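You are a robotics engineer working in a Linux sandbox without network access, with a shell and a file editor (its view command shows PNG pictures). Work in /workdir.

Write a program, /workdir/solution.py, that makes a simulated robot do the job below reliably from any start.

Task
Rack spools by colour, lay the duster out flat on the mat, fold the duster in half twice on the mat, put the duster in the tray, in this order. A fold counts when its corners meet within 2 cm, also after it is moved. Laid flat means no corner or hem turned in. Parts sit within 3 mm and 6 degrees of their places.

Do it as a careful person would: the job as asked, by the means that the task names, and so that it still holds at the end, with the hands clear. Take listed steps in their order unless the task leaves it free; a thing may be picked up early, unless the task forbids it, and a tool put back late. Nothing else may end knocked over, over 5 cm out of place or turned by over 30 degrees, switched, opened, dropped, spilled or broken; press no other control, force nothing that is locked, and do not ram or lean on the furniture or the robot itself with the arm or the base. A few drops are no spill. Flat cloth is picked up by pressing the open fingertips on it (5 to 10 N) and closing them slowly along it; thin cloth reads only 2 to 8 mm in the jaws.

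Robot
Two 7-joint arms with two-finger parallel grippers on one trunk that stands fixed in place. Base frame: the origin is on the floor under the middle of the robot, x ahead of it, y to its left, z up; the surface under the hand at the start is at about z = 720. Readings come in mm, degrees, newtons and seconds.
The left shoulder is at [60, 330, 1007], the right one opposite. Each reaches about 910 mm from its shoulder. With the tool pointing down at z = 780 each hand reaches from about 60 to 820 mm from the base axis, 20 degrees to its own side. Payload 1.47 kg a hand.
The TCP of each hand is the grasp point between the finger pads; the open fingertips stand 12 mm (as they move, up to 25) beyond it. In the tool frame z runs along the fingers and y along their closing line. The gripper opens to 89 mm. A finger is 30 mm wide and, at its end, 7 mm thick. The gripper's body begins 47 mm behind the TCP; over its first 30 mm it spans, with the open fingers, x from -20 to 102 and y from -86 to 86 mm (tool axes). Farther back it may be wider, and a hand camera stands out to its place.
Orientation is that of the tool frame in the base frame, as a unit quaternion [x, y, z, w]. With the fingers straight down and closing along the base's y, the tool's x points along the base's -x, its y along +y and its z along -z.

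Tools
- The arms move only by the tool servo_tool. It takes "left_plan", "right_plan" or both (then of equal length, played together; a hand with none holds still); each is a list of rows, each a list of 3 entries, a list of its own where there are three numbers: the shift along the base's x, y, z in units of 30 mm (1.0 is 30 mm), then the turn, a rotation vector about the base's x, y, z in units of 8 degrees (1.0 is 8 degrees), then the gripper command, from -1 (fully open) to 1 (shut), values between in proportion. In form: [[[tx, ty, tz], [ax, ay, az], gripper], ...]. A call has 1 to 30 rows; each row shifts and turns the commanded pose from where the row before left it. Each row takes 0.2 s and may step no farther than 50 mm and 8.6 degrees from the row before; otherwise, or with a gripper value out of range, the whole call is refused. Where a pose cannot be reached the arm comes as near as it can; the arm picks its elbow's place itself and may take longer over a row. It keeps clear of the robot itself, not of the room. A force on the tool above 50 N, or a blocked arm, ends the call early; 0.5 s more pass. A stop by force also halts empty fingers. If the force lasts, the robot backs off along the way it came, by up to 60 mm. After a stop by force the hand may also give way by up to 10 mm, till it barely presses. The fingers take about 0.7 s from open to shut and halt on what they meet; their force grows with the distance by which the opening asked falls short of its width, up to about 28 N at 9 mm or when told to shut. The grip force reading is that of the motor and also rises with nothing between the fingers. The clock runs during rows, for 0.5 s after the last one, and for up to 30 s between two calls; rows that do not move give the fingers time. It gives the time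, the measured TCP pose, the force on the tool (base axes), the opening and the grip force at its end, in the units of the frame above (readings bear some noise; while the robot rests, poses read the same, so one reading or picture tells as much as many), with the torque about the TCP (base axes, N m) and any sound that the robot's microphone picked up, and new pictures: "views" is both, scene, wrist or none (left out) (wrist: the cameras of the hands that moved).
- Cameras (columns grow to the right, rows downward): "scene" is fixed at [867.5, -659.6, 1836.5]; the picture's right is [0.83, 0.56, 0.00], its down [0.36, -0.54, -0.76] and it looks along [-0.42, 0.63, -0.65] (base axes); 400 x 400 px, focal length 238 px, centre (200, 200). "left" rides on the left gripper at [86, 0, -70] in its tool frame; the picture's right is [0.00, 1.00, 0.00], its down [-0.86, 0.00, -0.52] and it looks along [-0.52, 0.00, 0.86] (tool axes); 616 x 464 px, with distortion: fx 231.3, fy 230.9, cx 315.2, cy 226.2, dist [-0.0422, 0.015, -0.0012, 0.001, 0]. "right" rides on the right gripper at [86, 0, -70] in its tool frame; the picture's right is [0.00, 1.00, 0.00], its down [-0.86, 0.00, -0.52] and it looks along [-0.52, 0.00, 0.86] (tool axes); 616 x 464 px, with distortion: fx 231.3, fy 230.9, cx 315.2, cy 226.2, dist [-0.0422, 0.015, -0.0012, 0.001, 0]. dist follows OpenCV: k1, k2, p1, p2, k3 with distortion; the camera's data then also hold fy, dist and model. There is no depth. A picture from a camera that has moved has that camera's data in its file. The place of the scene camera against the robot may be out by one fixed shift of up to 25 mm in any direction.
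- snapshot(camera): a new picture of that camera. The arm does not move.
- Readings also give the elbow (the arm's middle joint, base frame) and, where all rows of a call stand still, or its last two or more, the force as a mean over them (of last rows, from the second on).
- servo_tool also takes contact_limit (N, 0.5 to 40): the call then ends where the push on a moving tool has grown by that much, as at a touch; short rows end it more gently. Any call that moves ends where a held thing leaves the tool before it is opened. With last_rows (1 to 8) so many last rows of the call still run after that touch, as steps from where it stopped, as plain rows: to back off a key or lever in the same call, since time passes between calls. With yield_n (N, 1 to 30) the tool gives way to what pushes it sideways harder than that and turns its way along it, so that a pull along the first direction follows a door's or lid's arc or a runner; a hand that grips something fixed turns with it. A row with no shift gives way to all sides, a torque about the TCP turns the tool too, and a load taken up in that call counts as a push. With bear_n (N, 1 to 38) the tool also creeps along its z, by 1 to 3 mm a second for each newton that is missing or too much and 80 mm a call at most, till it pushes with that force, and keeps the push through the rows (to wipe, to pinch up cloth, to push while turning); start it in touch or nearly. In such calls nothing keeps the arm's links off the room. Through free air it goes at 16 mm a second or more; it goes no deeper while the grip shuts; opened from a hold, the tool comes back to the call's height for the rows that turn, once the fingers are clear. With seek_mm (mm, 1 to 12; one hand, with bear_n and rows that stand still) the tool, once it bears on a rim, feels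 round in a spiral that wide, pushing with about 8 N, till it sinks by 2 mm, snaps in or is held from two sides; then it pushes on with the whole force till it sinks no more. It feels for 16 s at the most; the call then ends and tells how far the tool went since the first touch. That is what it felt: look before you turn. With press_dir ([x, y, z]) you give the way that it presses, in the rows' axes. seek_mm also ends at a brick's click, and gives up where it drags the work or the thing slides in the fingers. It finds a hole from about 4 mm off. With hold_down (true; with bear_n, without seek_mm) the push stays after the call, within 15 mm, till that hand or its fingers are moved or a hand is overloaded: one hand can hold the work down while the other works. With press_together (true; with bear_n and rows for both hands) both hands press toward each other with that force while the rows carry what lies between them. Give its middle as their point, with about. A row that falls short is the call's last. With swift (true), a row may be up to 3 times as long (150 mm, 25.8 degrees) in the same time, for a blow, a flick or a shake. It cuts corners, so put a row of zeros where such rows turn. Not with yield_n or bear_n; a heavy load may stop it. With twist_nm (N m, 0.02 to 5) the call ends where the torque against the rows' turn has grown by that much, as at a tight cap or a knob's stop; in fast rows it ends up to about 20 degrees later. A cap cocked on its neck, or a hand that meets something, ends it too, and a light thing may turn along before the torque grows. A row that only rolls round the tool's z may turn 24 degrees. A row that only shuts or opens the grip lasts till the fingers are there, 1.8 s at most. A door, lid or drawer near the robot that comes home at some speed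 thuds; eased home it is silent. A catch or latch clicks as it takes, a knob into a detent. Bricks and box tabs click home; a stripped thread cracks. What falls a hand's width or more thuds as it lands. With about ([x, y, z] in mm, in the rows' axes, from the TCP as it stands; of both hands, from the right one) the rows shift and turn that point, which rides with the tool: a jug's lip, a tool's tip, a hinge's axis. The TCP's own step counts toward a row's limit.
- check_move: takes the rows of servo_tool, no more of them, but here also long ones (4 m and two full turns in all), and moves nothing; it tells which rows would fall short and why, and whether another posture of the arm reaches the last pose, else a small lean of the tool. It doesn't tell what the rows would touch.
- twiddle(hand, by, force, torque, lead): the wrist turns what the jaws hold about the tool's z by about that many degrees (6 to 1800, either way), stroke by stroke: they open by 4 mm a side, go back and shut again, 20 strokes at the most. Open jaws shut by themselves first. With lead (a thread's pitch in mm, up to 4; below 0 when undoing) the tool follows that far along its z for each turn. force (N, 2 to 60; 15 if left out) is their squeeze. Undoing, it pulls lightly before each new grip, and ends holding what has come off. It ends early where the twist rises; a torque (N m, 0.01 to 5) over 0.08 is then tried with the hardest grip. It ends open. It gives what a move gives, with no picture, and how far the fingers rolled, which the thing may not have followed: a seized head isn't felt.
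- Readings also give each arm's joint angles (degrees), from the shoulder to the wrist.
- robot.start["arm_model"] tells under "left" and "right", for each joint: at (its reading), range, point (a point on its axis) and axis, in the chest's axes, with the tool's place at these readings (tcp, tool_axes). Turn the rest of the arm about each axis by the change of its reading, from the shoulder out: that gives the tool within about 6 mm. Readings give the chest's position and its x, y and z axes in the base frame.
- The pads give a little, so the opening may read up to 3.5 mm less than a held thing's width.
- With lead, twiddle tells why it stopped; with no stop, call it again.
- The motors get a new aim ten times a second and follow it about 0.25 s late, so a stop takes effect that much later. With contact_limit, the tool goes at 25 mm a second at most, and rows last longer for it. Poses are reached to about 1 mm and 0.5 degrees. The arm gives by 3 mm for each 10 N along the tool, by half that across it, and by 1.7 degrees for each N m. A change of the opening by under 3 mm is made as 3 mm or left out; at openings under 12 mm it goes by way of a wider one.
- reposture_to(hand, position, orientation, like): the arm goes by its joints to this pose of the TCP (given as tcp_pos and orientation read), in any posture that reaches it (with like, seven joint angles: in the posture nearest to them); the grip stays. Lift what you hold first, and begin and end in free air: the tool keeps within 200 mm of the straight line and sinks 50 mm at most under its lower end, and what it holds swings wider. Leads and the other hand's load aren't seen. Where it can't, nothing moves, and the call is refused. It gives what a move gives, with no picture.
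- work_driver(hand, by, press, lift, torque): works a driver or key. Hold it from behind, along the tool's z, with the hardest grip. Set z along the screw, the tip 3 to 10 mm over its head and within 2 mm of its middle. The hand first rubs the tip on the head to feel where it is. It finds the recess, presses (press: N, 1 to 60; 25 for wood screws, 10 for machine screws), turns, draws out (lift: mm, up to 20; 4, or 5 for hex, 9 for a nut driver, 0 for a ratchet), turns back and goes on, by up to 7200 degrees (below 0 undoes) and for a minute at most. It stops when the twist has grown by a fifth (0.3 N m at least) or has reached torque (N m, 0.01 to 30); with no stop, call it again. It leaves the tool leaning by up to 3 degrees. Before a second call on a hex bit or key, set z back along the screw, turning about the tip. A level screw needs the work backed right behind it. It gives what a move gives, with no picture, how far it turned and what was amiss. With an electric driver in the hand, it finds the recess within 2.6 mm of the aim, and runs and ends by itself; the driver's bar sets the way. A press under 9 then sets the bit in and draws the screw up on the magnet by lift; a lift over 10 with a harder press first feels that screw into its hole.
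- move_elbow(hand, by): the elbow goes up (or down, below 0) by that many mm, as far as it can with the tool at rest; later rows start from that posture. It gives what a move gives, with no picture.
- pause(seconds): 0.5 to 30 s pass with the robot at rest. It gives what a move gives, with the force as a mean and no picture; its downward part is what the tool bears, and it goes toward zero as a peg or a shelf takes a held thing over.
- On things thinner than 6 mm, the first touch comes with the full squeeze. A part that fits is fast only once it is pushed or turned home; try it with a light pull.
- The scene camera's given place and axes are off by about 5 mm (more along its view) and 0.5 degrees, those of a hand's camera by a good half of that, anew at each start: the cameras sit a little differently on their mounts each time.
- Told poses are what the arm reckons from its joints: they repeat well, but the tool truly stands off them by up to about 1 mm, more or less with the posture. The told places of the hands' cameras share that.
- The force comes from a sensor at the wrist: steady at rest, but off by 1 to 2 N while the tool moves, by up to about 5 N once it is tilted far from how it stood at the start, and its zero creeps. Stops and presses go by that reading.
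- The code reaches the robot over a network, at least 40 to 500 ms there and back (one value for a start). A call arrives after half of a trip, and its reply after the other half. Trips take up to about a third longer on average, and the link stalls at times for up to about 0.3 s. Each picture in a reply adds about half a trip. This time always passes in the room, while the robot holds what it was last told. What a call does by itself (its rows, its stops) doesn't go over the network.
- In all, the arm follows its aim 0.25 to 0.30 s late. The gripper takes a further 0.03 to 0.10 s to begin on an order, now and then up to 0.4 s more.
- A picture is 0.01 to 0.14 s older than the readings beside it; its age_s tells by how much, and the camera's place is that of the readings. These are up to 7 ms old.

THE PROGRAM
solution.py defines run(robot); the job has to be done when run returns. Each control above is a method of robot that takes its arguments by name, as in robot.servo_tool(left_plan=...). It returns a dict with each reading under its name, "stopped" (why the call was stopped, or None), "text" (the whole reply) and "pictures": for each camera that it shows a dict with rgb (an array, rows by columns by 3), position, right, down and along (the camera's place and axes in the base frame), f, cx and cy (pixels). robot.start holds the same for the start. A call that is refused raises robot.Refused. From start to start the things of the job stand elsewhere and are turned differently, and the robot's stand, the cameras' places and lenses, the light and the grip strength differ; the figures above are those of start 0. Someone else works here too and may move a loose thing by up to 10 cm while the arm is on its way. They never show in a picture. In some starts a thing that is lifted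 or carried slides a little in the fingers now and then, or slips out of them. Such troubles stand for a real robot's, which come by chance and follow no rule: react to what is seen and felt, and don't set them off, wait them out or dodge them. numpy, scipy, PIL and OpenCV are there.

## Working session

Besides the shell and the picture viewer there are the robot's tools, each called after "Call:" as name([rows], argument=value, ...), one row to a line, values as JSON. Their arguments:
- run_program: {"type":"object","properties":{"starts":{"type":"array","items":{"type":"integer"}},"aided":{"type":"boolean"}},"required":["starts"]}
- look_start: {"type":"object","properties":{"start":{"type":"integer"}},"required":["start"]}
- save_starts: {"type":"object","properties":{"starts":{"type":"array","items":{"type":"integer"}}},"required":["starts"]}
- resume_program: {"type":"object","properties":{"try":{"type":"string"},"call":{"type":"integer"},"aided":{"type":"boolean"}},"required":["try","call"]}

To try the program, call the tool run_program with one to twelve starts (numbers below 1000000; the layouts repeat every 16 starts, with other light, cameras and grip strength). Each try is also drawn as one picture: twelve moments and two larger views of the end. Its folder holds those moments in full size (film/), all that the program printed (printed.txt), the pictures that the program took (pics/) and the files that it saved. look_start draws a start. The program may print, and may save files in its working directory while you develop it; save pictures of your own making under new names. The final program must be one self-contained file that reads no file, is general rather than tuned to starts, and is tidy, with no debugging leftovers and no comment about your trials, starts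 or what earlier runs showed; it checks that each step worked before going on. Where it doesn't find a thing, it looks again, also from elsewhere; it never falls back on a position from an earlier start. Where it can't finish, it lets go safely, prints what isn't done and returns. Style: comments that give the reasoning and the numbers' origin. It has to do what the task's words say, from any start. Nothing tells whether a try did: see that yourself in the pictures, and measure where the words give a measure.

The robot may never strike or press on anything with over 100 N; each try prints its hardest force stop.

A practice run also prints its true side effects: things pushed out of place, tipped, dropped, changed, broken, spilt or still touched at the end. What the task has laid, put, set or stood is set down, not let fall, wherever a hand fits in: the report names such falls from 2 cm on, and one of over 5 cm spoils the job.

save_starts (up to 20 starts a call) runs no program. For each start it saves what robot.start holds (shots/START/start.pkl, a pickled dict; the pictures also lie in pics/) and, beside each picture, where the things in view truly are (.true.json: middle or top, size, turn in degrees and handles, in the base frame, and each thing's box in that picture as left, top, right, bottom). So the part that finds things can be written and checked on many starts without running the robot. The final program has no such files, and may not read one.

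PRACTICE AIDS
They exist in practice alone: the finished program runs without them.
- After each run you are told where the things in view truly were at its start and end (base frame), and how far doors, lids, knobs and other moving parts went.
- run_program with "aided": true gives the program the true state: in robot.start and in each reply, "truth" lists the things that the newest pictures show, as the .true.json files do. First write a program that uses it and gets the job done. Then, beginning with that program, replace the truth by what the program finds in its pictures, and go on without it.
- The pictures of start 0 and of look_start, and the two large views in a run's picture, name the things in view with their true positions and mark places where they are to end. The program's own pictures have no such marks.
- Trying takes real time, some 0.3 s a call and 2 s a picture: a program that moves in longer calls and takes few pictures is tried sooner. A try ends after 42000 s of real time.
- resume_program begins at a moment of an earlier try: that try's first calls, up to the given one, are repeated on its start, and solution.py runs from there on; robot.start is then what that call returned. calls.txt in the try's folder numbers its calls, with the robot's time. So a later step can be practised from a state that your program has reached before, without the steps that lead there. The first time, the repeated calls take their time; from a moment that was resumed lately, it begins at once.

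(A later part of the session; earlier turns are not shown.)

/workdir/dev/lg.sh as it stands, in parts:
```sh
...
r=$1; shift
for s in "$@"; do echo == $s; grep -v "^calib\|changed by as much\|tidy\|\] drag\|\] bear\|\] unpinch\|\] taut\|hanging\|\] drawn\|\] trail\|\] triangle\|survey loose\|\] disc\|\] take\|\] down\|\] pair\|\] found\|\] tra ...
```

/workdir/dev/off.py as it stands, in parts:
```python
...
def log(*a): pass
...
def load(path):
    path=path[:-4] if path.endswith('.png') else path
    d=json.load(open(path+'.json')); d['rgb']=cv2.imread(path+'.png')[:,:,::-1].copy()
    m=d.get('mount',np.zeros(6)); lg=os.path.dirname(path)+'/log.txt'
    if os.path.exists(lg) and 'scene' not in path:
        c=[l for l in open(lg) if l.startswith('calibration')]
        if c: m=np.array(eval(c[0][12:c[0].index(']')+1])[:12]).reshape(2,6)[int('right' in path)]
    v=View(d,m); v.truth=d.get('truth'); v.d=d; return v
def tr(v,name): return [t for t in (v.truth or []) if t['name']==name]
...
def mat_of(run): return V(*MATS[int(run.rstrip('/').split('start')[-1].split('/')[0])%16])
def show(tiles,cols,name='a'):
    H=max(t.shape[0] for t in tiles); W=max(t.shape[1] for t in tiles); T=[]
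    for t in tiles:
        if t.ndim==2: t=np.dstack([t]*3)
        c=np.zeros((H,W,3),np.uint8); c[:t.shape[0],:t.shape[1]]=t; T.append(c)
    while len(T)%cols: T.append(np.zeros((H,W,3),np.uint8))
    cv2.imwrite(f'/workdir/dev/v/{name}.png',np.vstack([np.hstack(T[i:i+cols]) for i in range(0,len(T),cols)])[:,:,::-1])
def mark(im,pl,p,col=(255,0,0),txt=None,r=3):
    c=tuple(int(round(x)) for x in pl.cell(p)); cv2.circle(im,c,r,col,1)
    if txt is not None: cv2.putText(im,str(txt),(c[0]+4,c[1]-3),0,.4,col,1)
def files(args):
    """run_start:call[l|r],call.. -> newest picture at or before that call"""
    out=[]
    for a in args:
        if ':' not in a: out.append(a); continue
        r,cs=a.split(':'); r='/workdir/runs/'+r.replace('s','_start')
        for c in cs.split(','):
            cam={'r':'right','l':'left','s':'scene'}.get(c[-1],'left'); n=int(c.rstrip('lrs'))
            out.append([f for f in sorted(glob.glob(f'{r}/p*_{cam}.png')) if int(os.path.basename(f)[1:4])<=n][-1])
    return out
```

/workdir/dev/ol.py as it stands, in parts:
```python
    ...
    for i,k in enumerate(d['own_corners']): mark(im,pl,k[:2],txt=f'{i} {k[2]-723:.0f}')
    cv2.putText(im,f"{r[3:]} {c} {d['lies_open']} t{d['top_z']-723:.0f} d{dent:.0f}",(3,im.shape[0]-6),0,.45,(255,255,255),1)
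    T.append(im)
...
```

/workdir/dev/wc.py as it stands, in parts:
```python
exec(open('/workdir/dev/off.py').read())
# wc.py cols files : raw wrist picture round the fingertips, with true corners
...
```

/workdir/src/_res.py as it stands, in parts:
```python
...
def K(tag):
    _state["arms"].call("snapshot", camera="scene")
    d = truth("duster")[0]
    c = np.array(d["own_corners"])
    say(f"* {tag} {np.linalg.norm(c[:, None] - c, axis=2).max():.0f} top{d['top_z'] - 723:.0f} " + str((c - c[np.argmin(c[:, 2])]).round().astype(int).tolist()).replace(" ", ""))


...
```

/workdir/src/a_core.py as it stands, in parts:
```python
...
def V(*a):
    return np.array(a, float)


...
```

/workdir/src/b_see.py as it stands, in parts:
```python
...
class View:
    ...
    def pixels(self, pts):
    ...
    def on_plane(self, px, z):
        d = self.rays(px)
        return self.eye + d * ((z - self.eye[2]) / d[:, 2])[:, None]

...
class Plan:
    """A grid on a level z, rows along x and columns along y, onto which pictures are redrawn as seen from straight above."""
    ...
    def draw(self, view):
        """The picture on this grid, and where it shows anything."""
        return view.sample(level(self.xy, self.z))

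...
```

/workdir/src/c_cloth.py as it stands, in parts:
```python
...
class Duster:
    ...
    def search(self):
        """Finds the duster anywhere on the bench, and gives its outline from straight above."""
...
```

```bash
cd /workdir; for r in 088 089 090; do python3 dev/sm.py $r | awk '/^==/{printf "%s", $0; n=0; next} {n++; if(n==1) print $0}' | sed 's/ ~[0-9]* [LR] -*[0-9]* -*[0-9]*//g; s/tri@[0-9]* //; s/ @[0-9]*=/ /g; s/pk@[0-9]*=/pk/g; s/F1@[0-9]*/F1/; s/![0-9]* stopped in row [0-9]* (\([a-z]*\) hand): the held thing left the[ to]*/!slip\1 /g' | cut -c1-330; done
```

```text
== 0:  @10 .26 * D41 g2.1 len371 g2.4 span396 adv62 g2.8 .96/f35 p13 1.0/f3 FLAT
== 1:  @10 .31 * D52 g2.3 len354 g2.7 span396 adv58 g2.0 .94/f55 p13 1.0/f2 FLAT
== 2:  @9 .28 * D52 g1.9 len318 g10.9 span356 len375 !slipleft g1.6 len367 g2.9 span390 adv31 adv75 g1.9 .86/f48 p13 .99/f9 p02 .96/f44 p13 1.0/f6 p02 1.0/f4 p03 1.0/f4 FLAT
== 3:  @10 .24 * D41 g2.0 len382 g2.8 span402 adv57 g2.0 .97/f42 p13 .97/f42 p02 1.0/f5 p13 1.0/f3 FLAT
== 4:  @10 .29 * D41 g2.0 len383 g2.4 span395 adv54 g2.0 .97/f6 p13 1.0/f3 FLAT
== 5:  @9 .31 * D41 g1.2 g2.5 len370 g2.5 span387 adv64 g2.5 .92/f45 p13 .94/f43 p02 .96/f32 p13 .99/f5 p03 .99/f3 FLAT
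== 6:  @9 .27 * D52 g2.4 len384 g2.8 span394 adv37 adv54 g2.4 .82/f47 p13 .98/f12 p02 1.0/f5 p13 1.0/f3 FLAT
== 7:  @9 .31 * D41 g2.0 len368 g2.3 span396 adv59 g2.0 .82/f61 p13 .84/f41 p02 .85/f42 p13 .87/f41 p02 .86/f39 p13 .87/f38 X(duster does not come flat)
== 8:  @10 .29 * D41 g2.0 len326 g2.5 span394 adv61 g2.5 .96/f54 p13 1.0/f3 FLAT
== 10:  @9 .27 * D41 g2.4 len339 g2.4 span400 adv52 g2.4 .71/f49 p13 .97/f15 p02 .97/f13 p13 .99/f8 p02 .99/f45 p13 1.0/f46 X(duster does not come flat)
== 11:  @9 .3 * D52 g2.0 len368 g7.9 span390 adv55 g2.0 .93/f59 p13 1.0/f5 FLAT
== 14:  @10 .27 * D41 g2.0 len326 g3.7 span338 len363 g2.4 len302 g3.1 span317 len296 g7.1 len257 g2.0 len315 g2.4 span351 adv65 g2.0 .85/f48 p02 .81/f46 p13 .86/f27 p02 .81/f25 p13 .9/f18 p02 .89/f22 X(duster does not come flat)
== 0:  @10 .26 * T0 g2.1 len351 g10.5 span383 adv54 g2.8 .9/f60 p13 1.0/f6 p02 1.0/f4 p12 1.0/f2 FLAT
== 1:  @10 .31 * T20 g2.0 len367 !slipright g2.0 span393 adv54 g2.3 .9/f59 p13 1.0/f2 FLAT
== 2:  @9 .28 * T20 g2.9 len356 !slipright g10.2 span359 len373 g2.9 !slipleft X(stopped in row 29 (left hand): h)
== 3:  @10 .24 * T0 g2.0 len378 g2.5 span395 adv63 g2.0 .86/f49 p13 .86/f48 p13 .92/f50 p13 .88/f22 p02 .92/f16 p13 .96/f11 p02 .97/f12 p13 .99/f4 X(duster does not come flat)
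== 4:  @10 .29 * T0 g2.0 len367 g9.2 span399 adv52 g2.0 .84/f63 p13 1.0/f2 FLAT
== 5:  @9 .31 * T0 g2.0 len344 g2.5 span384 adv38 adv68 g2.5 .68/f54 p13 .96/f10 p02 .98/f11 p13 .98/f10 X(duster does not come flat)
== 6:  @9 .27 * T20 g2.0 len373 g2.0 span401 adv49 adv60 g2.0 .8/f54 p13 .99/f8 p02 1.0/f8 p13 .98/f8 X(duster does not come flat)
== 7:  @9 .31 * T0 g2.0 len373 !slipright g2.0 span398 adv62 g2.0 .87/f51 p13 .98/f9 p02 .98/f8 p13 .98/f9 X(duster does not come flat)
== 8:  @10 .29 * T0 g1.7 len353 g2.5 span394 adv64 g2.0 .84/f50 p13 .86/f45 p02 .9/f39 p13 .95/f19 p02 .98/f19 p13 1.0/f13 p02 .99/f12 p13 1.0/f12 X(duster does not come flat)
== 10:  @9 .27 * T0 g2.0 len346 g10.8 span386 adv21 adv66 g2.4 .86/f52 p13 1.0/f2 FLAT
== 11:  @9 .3 * T20 g2.0 len319 g2.0 span400 adv63 g2.0 .89/f60 p13 1.0/f3 FLAT
== 14:  @10 .27 * T0 g2.0 len320 g2.0 span399 adv64 g2.0 .87/f49 p13 1.0/f2 FLAT
== 44: SPOOLS True  @69 .3 g1.9 len363 g3.7 span386 adv65 g1.9 .83/f67 p13 1.0/f2 FLAT g2.5/2.5 F1(271x152) pk18 [10 0][2.1 7.9] g12.7 pk28 pk28 [23 0][7 8.5] X(corners do not meet)
== 45: SPOOLS True  @76 .29 g2.0 len381 g2.0 span394 adv59 g2.9 .87/f45 p13 1.0/f4 FLAT g2.4/2.4 F1(270x152) pk14 [0 0][4.5 2.5] g6.4 pk7 pk7 [4 0][2.2 0.8] DUSTER True
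== 46: SPOOLS True  @81 .27 g2.0 len358 g14.4 g2.4 span368 len354 g2.4 len367 !slipright g2.0 span398 adv35 adv72 g3.6 .76/f33 p13 .89/f45 p02 .91/f40 p13 .95/f61 X(duster does not come flat)
== 47: SPOOLS True  @70 .36 g1.9 len381 g10.1 span399 adv62 g2.4 .88/f60 p13 1.0/f3 FLAT g2.4/2.4 F1(272x153) pk16 [4 0][2.2 4 ] g2.9 pk23 pk24 [15 0][2.6 4.9] DUSTER True
== 48: SPOOLS True  @69 .26 g3.1 len316 g2.8 span339 len342 g2.5 len376 g2.8 span392 adv48 adv54 g1.9 .8/f42 p13 .92/f14 p03 .98/f4 FLAT g2.5/2.5 F1(289x158) X(first fold is askew)
== 49: SPOOLS True  @85 .31 g8.8 len147 g0.7 g3.2 len303 g2.3 span327 len313 g0.0 g10.4 len337 g2.3 span381 adv56 g0.0 g3.6 .86/f48 p13 .9/f20 p02 .94/f17 p13 .94/f19 X(duster does not come flat)
== 50: SPOOLS True  @69 .28 g2.4 len348 g12.7 span367 len357 g2.9 len358 g2.9 span392 adv50 adv59 g2.9 .73/f46 p13 .96/f13 p02 .98/f11 p13 1.0/f13 X(duster does not come flat)
== 51: SPOOLS True  @69 .24 g2.0 len383 g2.3 span398 adv46 adv82 g3.6 .85/f75 p13 .89/f69 p13 .99/f16 p02 .99/f16 p13 1.0/f4 FLAT g2.3/2.3 F1(271x152) pk19 [0 0][3.7 6.5] g3.6 pk11 pk11 [2 0][2.8 4.1] DUSTER True
== 52: SPOOLS True  @69 .29 g1.9 len379 g2.6 span391 adv45 adv89 g2.9 .88/f70 p13 1.0/f11 p02 1.0/f10 p13 1.0/f9 X(duster does not come flat)
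== 53: SPOOLS True  @68 .31 g2.0 len346 g2.6 span395 adv21 adv41 g2.0 .6/f54 p13 .91/f37 p02 .96/f6 p13 .98/f3 FLAT g2.3/2.3 F1(262x152) pk32 [7 4][-2.2 4.7] g3.6 pk28 pk27 [26 0][7.8 3.6] X(corners do not meet)
== 54: SPOOLS True  @68 .27 g2.3 len372 g2.3 span390 adv51 g2.0 .8/f55 p13 1.0/f2 FLAT g2.3/2.0 F1(273x149) pk31 [2 0][-2.5 1.5] g3.2 pk24 pk24 [11 0][0.7 2.9] DUSTER True
== 55: SPOOLS True  @70 .31 g2.5 len365 !slipright g2.5 span380 adv22 adv26 adv37 g1.6 .88/f40 p13 .88/f39 p13 1.0/f3 FLAT g2.5/2.5 F1(270x153) pk13 [0 0][3.5 6 ] g3.7 pk10 pk11 [0 0][2.3 4.5] DUSTER True
```

```bash
cd /workdir; cat > dev/trl.py <<'E'
exec(open('/workdir/dev/off.py').read())
import re
# trl.py cols scale run_start[:k].. : the k-th trail picture with the chosen tip, and what followed
cols,sc=int(sys.argv[1]),float(sys.argv[2]); T=[]
for a in sys.argv[3:]:
    r,_,ks=a.partition(':'); d='/workdir/runs/'+r.replace('s','_start'); Ls=open(d+'/log.txt').read().split('\n')
    idx=[i for i,l in enumerate(Ls) if re.search(r'\] trail ',l)]
    for k in (ks or '0').split(','):
        i=idx[int(k)]; n=int(Ls[i][1:].split()[0]); v=load(files([f'{r}:{n}r'])[0]); m=mat_of(d)
        pl=Plan(m+V(-60,60),(130,250),724,sc); im=pl.draw(v)[0]; t=tr(v,'duster')
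        for j,c in enumerate(t[0]['own_corners'] if t else []): mark(im,pl,v.on_plane(v.pixels(c),724)[0],txt=f'{j}')
        tip=[float(x) for x in re.search(r'tip \[(.*?)\]',Ls[i+1]).group(1).split()]; mark(im,pl,tip,(0,255,0),r=5)
        s=f'{r} {n} len'+Ls[i+1].split('length ')[1]
        for l in Ls[i+2:]:
            if '] trail' in l or '] triangle' in l or 'TROUBLE' in l: break
            if '] pinch' in l: s+=' g'+l.split(' g')[-1]
            if '] span' in l: s+=' sp'+l.split()[-1]
        cv2.putText(im,s,(3,im.shape[0]-6),0,.45,(255,255,255),1); T.append(im)
show(T,cols)
E
python3 dev/trl.py 4 1.1 088s2 088s14 089s2 090s46 090s48 090s49 090s50 096s49 096s57 096s59:0,1 089s0 096s62:0,1,2,3
```

```text
(no output)
```

View /workdir/dev/v/a.png

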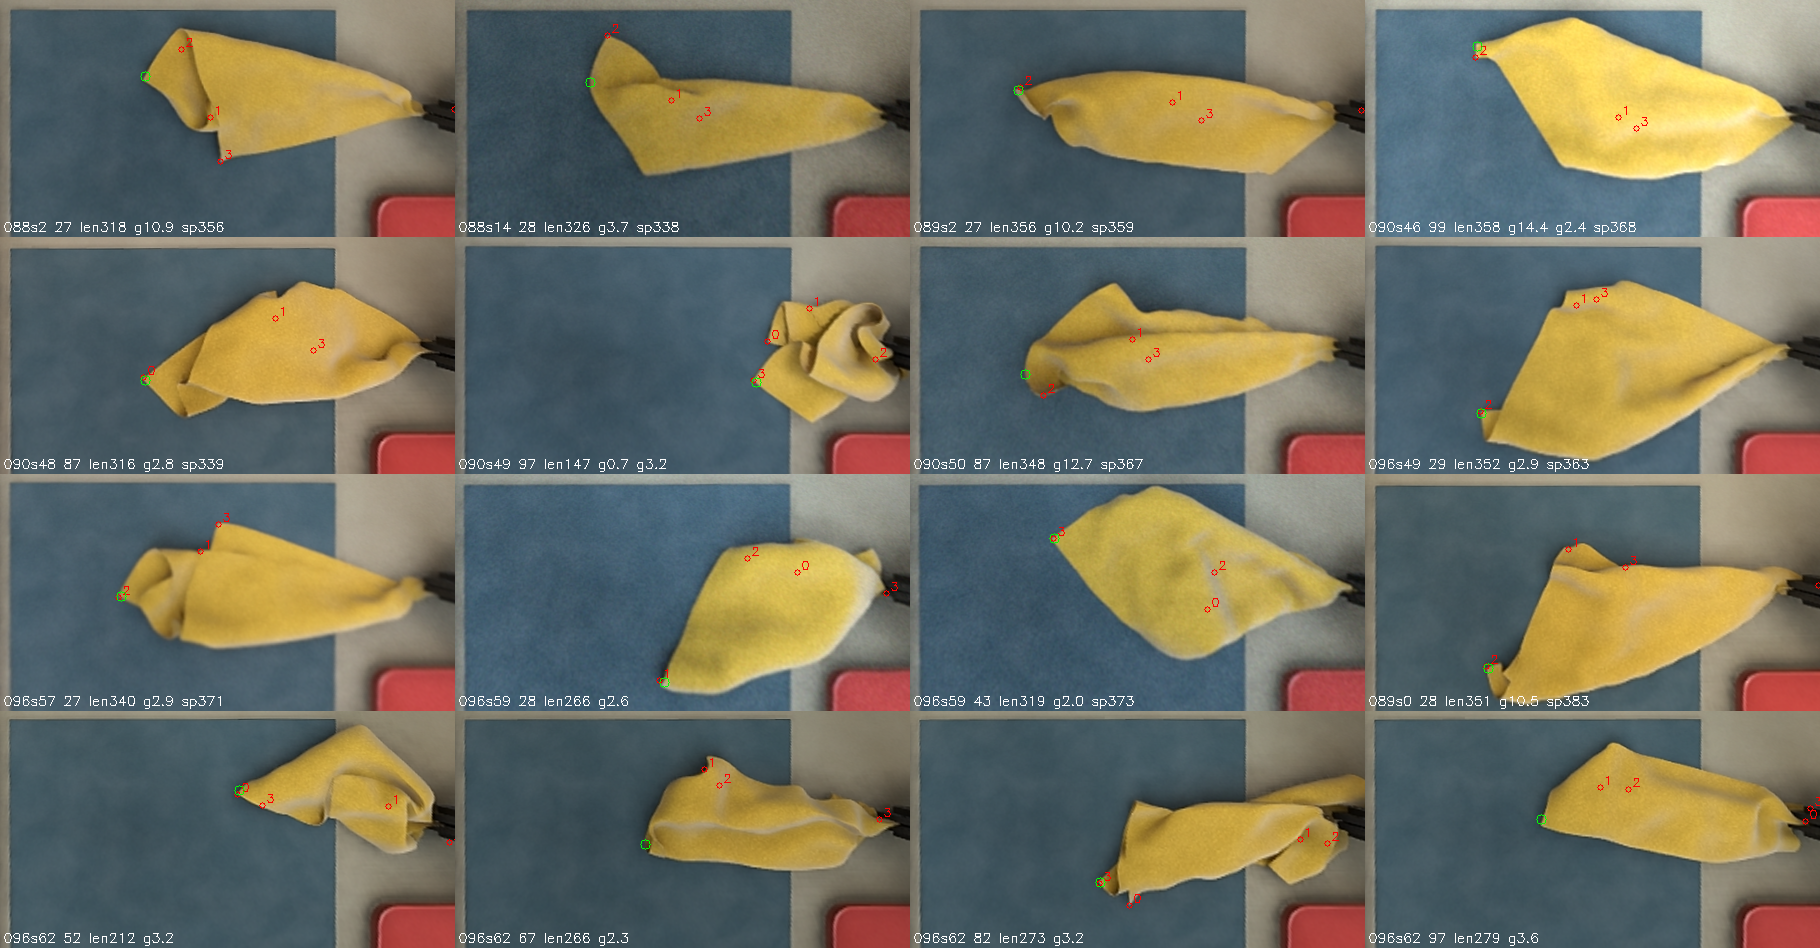

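```bash
cd /workdir; cat > dev/apx.py <<'E'
exec(open('/workdir/dev/off.py').read())
import re
# apx.py cols scale run_start.. : first triangle and the pictures after each drag
cols,sc=int(sys.argv[1]),float(sys.argv[2]); T=[]
for r in sys.argv[3:]:
    d='/workdir/runs/'+r.replace('s','_start'); Ls=open(d+'/log.txt').read().split('\n')
    i0=[i for i,l in enumerate(Ls) if '] triangle' in l][0]; k=0
    for i in range(i0,len(Ls)):
        l=Ls[i]
        if '] pinch' in l or k==3: break
        if '] triangle' in l or '] drawn' in l:
            n=int(l[1:].split()[0]); v=load(files([f'{r}:{n}r'])[0]); m=mat_of(d); k+=1
            pl=Plan(m+V(-30,45),(150,215),724,sc); im=pl.draw(v)[0]; t=tr(v,'duster')
            for j,c in enumerate(t[0]['own_corners'] if t else []): mark(im,pl,v.on_plane(v.pixels(c),724)[0],txt=f'{j} {c[2]-724:.0f}')
            cv2.putText(im,f'{r} {n} '+(Ls[i+1].split('] ')[1] if 'advance' in Ls[i+1] else ''),(3,im.shape[0]-6),0,.45,(255,255,255),1); T.append(im)
    while len(T)%3: T.append(np.zeros((5,5,3),np.uint8))
show(T,cols)
E
python3 dev/apx.py 6 1.35 096s56 096s53 090s48 090s50 090s52 096s63 090s53 096s52
```

```text
(no output)
```

View /workdir/dev/v/a.png

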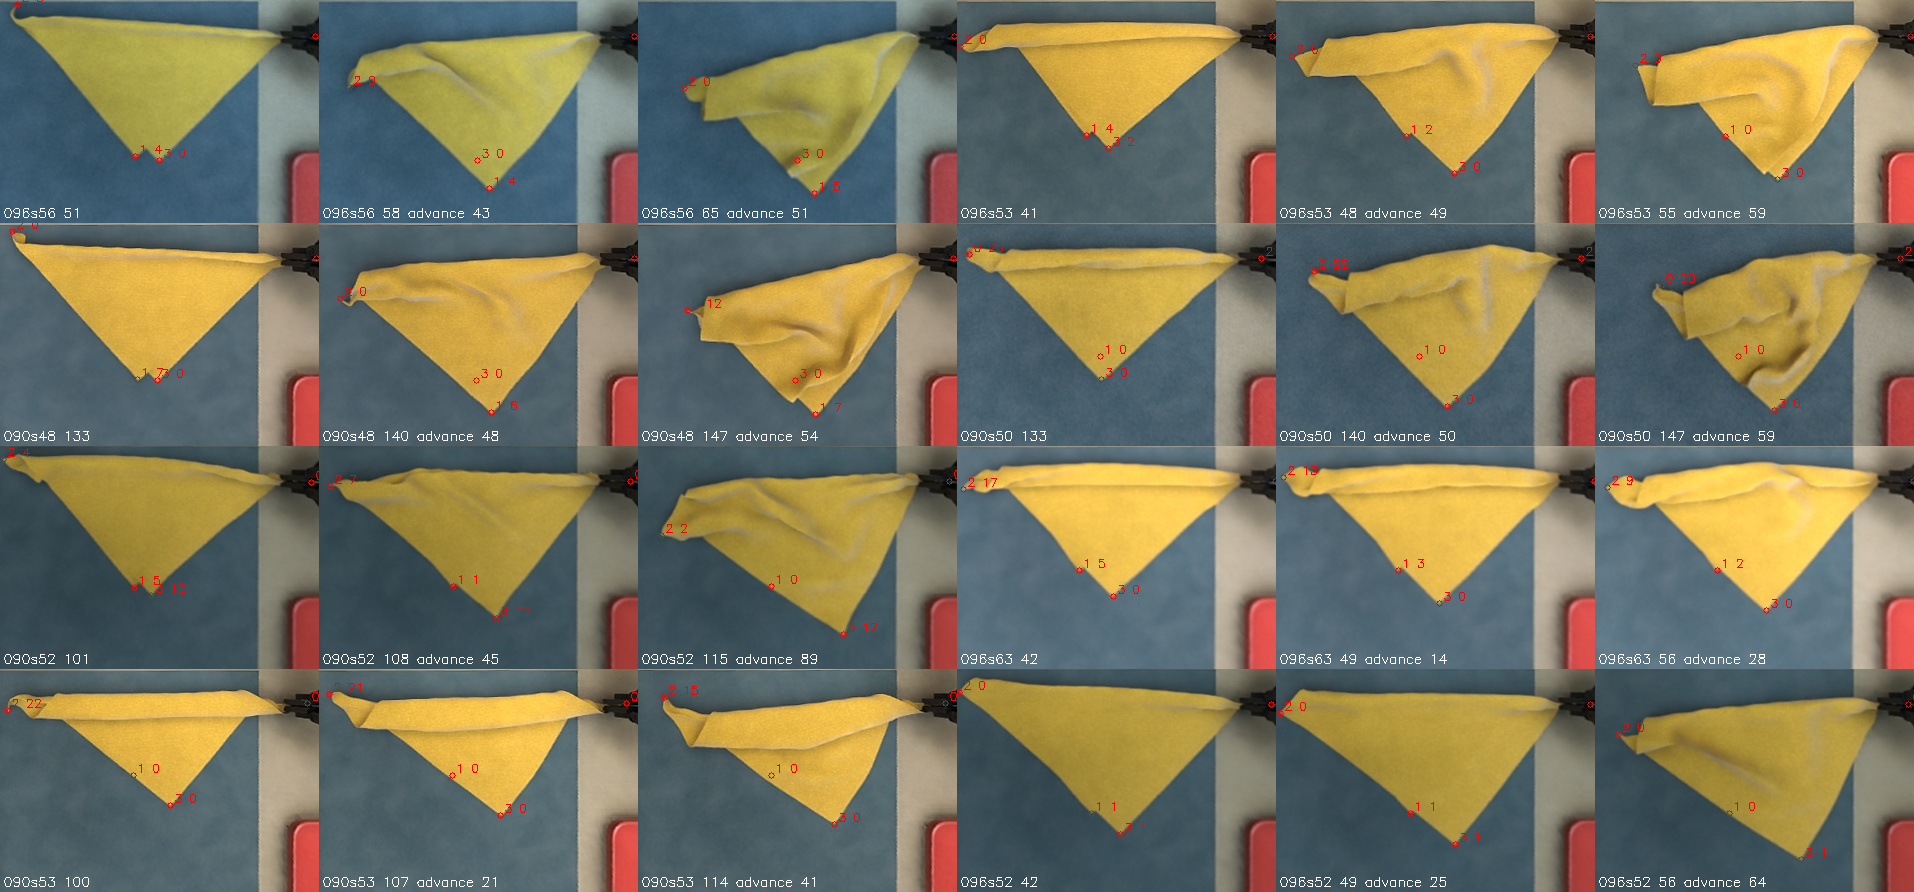

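```bash
cd /workdir; cat dev/fo.py; python3 dev/fo.py 096 | grep -v pinch
```

```text
import sys,re,glob,numpy as np
# fo.py RUN [starts]: true corners at each fold stage, ordered FL,NL,NR,FR as laid, relative to FR
run=sys.argv[1]
for d in sorted(glob.glob(f'runs/{run}_start*'),key=lambda d:int(d.split('start')[-1])):
    s=d.split('start')[-1]
    if sys.argv[2:] and s not in sys.argv[2:]: continue
    order=None; last=None
    for l in open(d+'/log.txt'):
        m=re.match(r'\[(\d+) t=\d+\] (.*?) (?:area \S+ )?open (\S+) top (\d+) (\[\[.*\]\])',l)
        if 'FLAT' in l and last is not None:
            c=last[1]; u=c[:,:2]-c[:,:2].mean(0)
            order=[int(np.argmax(u@w)) for w in ((1,1),(-1,1),(-1,-1),(1,-1))]
            c=c[order]; sd=np.linalg.norm((c-np.roll(c,-1,0))[:,:2],axis=1); dg=[np.linalg.norm((c[i]-c[i+2])[:2]) for i in (0,1)]
            a=c[0]-c[1]+c[3]-c[2]
            print(f's{s} @{last[0]} FLAT {order} sides {sd.round()} diag {np.round(dg)} z {c[:,2]-723} top {last[2]-723} turn {np.degrees(np.arctan2(a[1],a[0])):.1f}')
        if 'TROUBLE' in l:
            if order: print('      X',l.split('TROUBLE')[1].split('|')[0])
            order=None
        if order and ('width' in l or 'layers' in l or 'pinch' in l): print('      ',re.sub(r'F\[.*?\]','',l.strip())[:150])
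        if m:
            c=np.array(eval(m.group(5))); last=(m.group(1),c,int(m.group(4)))
            if order and m.group(2).startswith(('fold 1','packet','missed')):
                c=c[order]
                if m.group(2).startswith('packet'): print(f'    @{m.group(1)} {m.group(2)[:15]}',f'{np.linalg.norm(c[:,None]-c,axis=2).max():.0f}',str((c-c[3]).tolist()[:3]).replace(' ',''),'top',int(m.group(4))-723, 'at',c[3])
                else: print(f'    @{m.group(1)} {m.group(2)} FL-NL',c[0]-c[1],'FR-NR',c[3]-c[2],'NL',c[1],'NR',c[2])
s50 @137 FLAT [0, 1, 2, 3] sides [291. 274. 292. 271.] diag [403. 396.] z [ 7 13  1  9] top 13 turn -1.5
    @146 fold 1 FL-NL [  7   5 -13] FR-NR [ 4  1 -2] NL [520  91 737] NR [ 520 -181  726]
       [146 t=332] width 270 depth 152 right 150
    @153 packet 1.03 33 [[6,-14,3],[9,19,3],[2,-5,0]] top 20 at [ 524 -180  724]
       [153 t=355] layers [5. 0.] over [-3.8  1.6]
      X  the corners do not meet 
s52 @86 FLAT [0, 1, 2, 3] sides [294. 276. 296. 275.] diag [400. 407.] z [10  1  1  4] top 10 turn -4.3
    @95 fold 1 FL-NL [3 0 0] FR-NR [7 1 0] NL [371 193 724] NR [369 -81 724]
       [95 t=242] width 271 depth 152 right 150
    @102 packet 1.06 14 [[-2,-9,11],[-2,-3,5],[-3,-4,0]] top 19 at [376 -80 724]
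       [102 t=265] layers [0. 0.] over [4.1 0.5]
    @120 packet 1.05 12 [[2,4,11],[2,3,5],[-2,0,0]] top 16 at [571 275 725]
       [120 t=305] layers [2. 4.] over [1.6 5.5]
    @133 packet 1.05 9 [[1,3,8],[2,3,4],[-2,0,0]] top 15 at [569 270 725]
       [133 t=328] layers [2. 2.] over [2.3 5.8]
s52 @270 FLAT [1, 2, 3, 0] sides [275. 296. 277. 298.] diag [408. 402.] z [1 1 3 7] top 7 turn 1.0
    @279 fold 1 FL-NL [5 3 0] FR-NR [ 6  2 -3] NL [366 203 724] NR [370 -92 727]
       [279 t=689] width 291 depth 142 right 140
    @286 packet 1.07 16 [[3,-11,4],[7,-14,5],[1,-7,0]] top 19 at [376 -90 724]
       [286 t=712] layers [4. 0.] over [7.5 1.1]
      X  the corners do not meet 
s53 @84 FLAT [0, 1, 2, 3] sides [291. 271. 296. 273.] diag [390. 410.] z [14  1  1  2] top 14 turn -0.4
    @93 fold 1 FL-NL [10  0  0] FR-NR [ 5 -1  0] NL [466 245 724] NR [469 -31 724]
       [93 t=247] width 269 depth 152 right 147
    @100 packet 1.04 15 [[4,4,14],[4,3,8],[-1,-1,1]] top 15 at [474 -32 724]
       [100 t=269] layers [0. 2.] over [-0.2  5.3]
    @118 packet 1.01 20 [[7,11,15],[8,8,10],[2,-1,0]] top 17 at [656 326 725]
       [118 t=315] layers [7. 8.] over [0.8 6.4]
    @131 packet 1.01 18 [[7,9,14],[7,7,9],[1,-1,0]] top 16 at [651 315 725]
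       [131 t=339] layers [7. 7.] over [1.5 6.7]
    @144 packet 1.01 17 [[7,8,13],[7,7,9],[1,-2,0]] top 16 at [646 305 725]
       [144 t=363] layers [7. 7.] over [1.4 6.7]
      X  the duster does not come flat 
s56 @95 FLAT [0, 3, 2, 1] sides [271. 292. 274. 294.] diag [393. 408.] z [8 7 1 5] top 8 turn 3.2
    @104 fold 1 FL-NL [12  1 -8] FR-NR [  2  -1 -11] NL [472 203 732] NR [480 -90 735]
       [104 t=304] width 291 depth 140 right 134
    @111 packet 1.00 17 [[1,8,12],[0,11,1],[5,-4,1]] top 16 at [482 -91 724]
       [111 t=329] layers [10.  0.] over [ 0.6 -1.5]
    @124 packet 1.01 15 [[1,4,8],[0,10,1],[5,-4,0]] top 16 at [482 -91 724]
       [124 t=358] layers [0. 0.] over [-0.2 -1.5]
    @142 packet 0.97 12 [[-1,3,8],[1,2,2],[2,-6,0]] top 21 at [677 274 725]
       [142 t=407] layers [13.  0.] over [ 2.9 -0.8]
    @155 packet 1.00 12 [[-1,2,7],[0,1,1],[2,-7,0]] top 18 at [680 260 725]
       [155 t=436] layers [13.  0.] over [3.9 0.8]
    @168 packet 1.00 9 [[-1,2,8],[0,1,1],[2,-2,0]] top 18 at [682 246 725]
       [168 t=466] layers [4. 0.] over [1.3 0.9]
      X  the duster does not come flat 
s58 @86 FLAT [0, 1, 2, 3] sides [299. 275. 296. 274.] diag [404. 406.] z [1 1 1 1] top 5 turn -1.1
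    @95 fold 1 FL-NL [6 1 0] FR-NR [ 6  3 -2] NL [467  47 725] NR [ 466 -229  730]
       [95 t=239] width 273 depth 152 right 148
    @102 packet 1.10 22 [[4,-13,2],[16,-15,3],[-3,-4,1]] top 21 at [ 472 -227  725]
       [102 t=261] layers [0. 5.] over [5.3 9.1]
    @120 packet 1.08 33 [[15,-5,-1],[32,-5,3],[3,-3,1]] top 25 at [666 125 729]
       [120 t=300] layers [ 2. 13.] over [ 7.2 14.1]
    @133 packet 1.08 32 [[15,-4,0],[31,-5,3],[3,-2,1]] top 25 at [656 115 728]
       [133 t=323] layers [ 2. 14.] over [ 7.  13.9]
    @146 packet 1.07 32 [[16,-5,0],[31,-6,3],[3,-2,1]] top 25 at [643 108 728]
       [146 t=346] layers [ 2. 14.] over [ 6.9 14.9]
      X  the corners do not meet 
s58 @282 FLAT [2, 3, 0, 1] sides [297. 277. 297. 275.] diag [405. 406.] z [1 1 1 1] top 6 turn -0.8
    @291 fold 1 FL-NL [1 1 0] FR-NR [ 6  5 -5] NL [473  45 724] NR [ 469 -229  731]
       [291 t=686] width 272 depth 151 right 149
    @298 packet 1.07 14 [[-4,-11,7],[-1,-8,6],[-1,-7,0]] top 19 at [ 475 -226  724]
       [298 t=709] layers [0. 0.] over [5.5 1.5]
    @316 packet 1.04 12 [[6,0,8],[8,-3,9],[1,-3,0]] top 15 at [663 130 726]
       [316 t=748] layers [2. 4.] over [3.7 4.4]
    @329 packet 1.04 12 [[4,-1,9],[6,-4,9],[0,-3,1]] top 15 at [662 126 725]
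       [329 t=772] layers [2. 0.] over [3.8 3.4]
s59 @155 FLAT [3, 0, 1, 2] sides [278. 298. 275. 296.] diag [403. 408.] z [1 3 1 1] top 7 turn -0.4
    @164 fold 1 FL-NL [18 -1 -2] FR-NR [5 2 0] NL [417 206 726] NR [421 -92 726]
       [164 t=468] width 293 depth 141 right 139
    @171 packet 1.07 15 [[2,-5,2],[4,-14,2],[-3,-3,0]] top 18 at [426 -90 724]
       [171 t=491] layers [0. 2.] over [6.6 1.9]
    @189 packet 1.05 17 [[16,-2,4],[14,-9,3],[2,0,1]] top 20 at [606 277 725]
       [189 t=538] layers [7. 0.] over [7.3 8.3]
    @202 packet 1.05 16 [[15,-2,3],[14,-8,3],[3,0,1]] top 20 at [608 269 725]
       [202 t=563] layers [ 7. 17.] over [7.2 7.7]
    @215 packet 1.06 17 [[15,-3,3],[14,-9,3],[2,-1,1]] top 19 at [591 259 725]
       [215 t=589] layers [ 5. 17.] over [ 5.2 10.4]
      X  the corners do not meet 
s60 @79 FLAT [0, 1, 2, 3] sides [296. 278. 296. 273.] diag [402. 407.] z [1 1 2 5] top 7 turn -1.1
    @88 fold 1 FL-NL [7 1 0] FR-NR [ 3  5 -5] NL [471 148 724] NR [ 469 -128  729]
       [88 t=247] width 272 depth 148 right 147
    @95 packet 1.05 11 [[-1,-11,3],[-2,-8,2],[4,-9,1]] top 16 at [ 472 -123  724]
       [95 t=272] layers [0. 0.] over [3.6 1.3]
    @113 packet 1.05 7 [[4,-3,3],[3,-6,2],[6,-4,1]] top 16 at [645 238 725]
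       [113 t=319] layers [2. 0.] over [4.1 3.1]
    @126 packet 1.05 7 [[3,-3,3],[2,-6,2],[6,-4,1]] top 15 at [646 235 725]
       [126 t=345] layers [2. 0.] over [4.8 2.6]
      X  the duster slipped 
s63 @93 FLAT [0, 1, 2, 3] sides [297. 275. 296. 274.] diag [399. 409.] z [8 1 6 1] top 8 turn -0.5
    @102 fold 1 FL-NL [4 2 0] FR-NR [  6  -6 -11] NL [373 146 724] NR [ 373 -120  735]
       [102 t=244] width 262 depth 151 right 141
    @109 packet 1.08 25 [[16,-16,11],[10,-7,9],[-2,-1,5]] top 20 at [ 379 -126  724]
       [109 t=267] layers [0. 9.] over [ 3.3 11.8]
      X  the corners do not meet 
```

```bash
cd /workdir; cat > dev/pk.py <<'E'
exec(open('/workdir/dev/off.py').read())
# pk.py cols scale half files : top views centred on the duster
cols,sc,half=int(sys.argv[1]),float(sys.argv[2]),float(sys.argv[3]); T=[]
for f in files(sys.argv[4:]):
    v=load(f); d=tr(v,'duster')[0]
    pl=Plan(V(*d['centre'][:2]) if 'centre' in d else V(*d['middle'][:2]),half,727,sc); im=pl.draw(v)[0]
    for i,c in enumerate(d['own_corners']): mark(im,pl,v.on_plane(v.pixels(c),727)[0],txt=f'{i}')
    cv2.putText(im,os.path.dirname(f).split('/')[-1].replace('_start','s')+' '+os.path.basename(f)[1:4]+f" t{d['top_z']-723:.0f}",(3,im.shape[0]-6),0,.45,(255,255,255),1)
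    T.append(im)
show(T,cols)
E
python3 dev/pk.py 4 0.55 115 096s58:102,103,104,120 096s63:109,111 096s59:171,189 096s60:95,113 096s53:100,118
```

```text
(no output)
```

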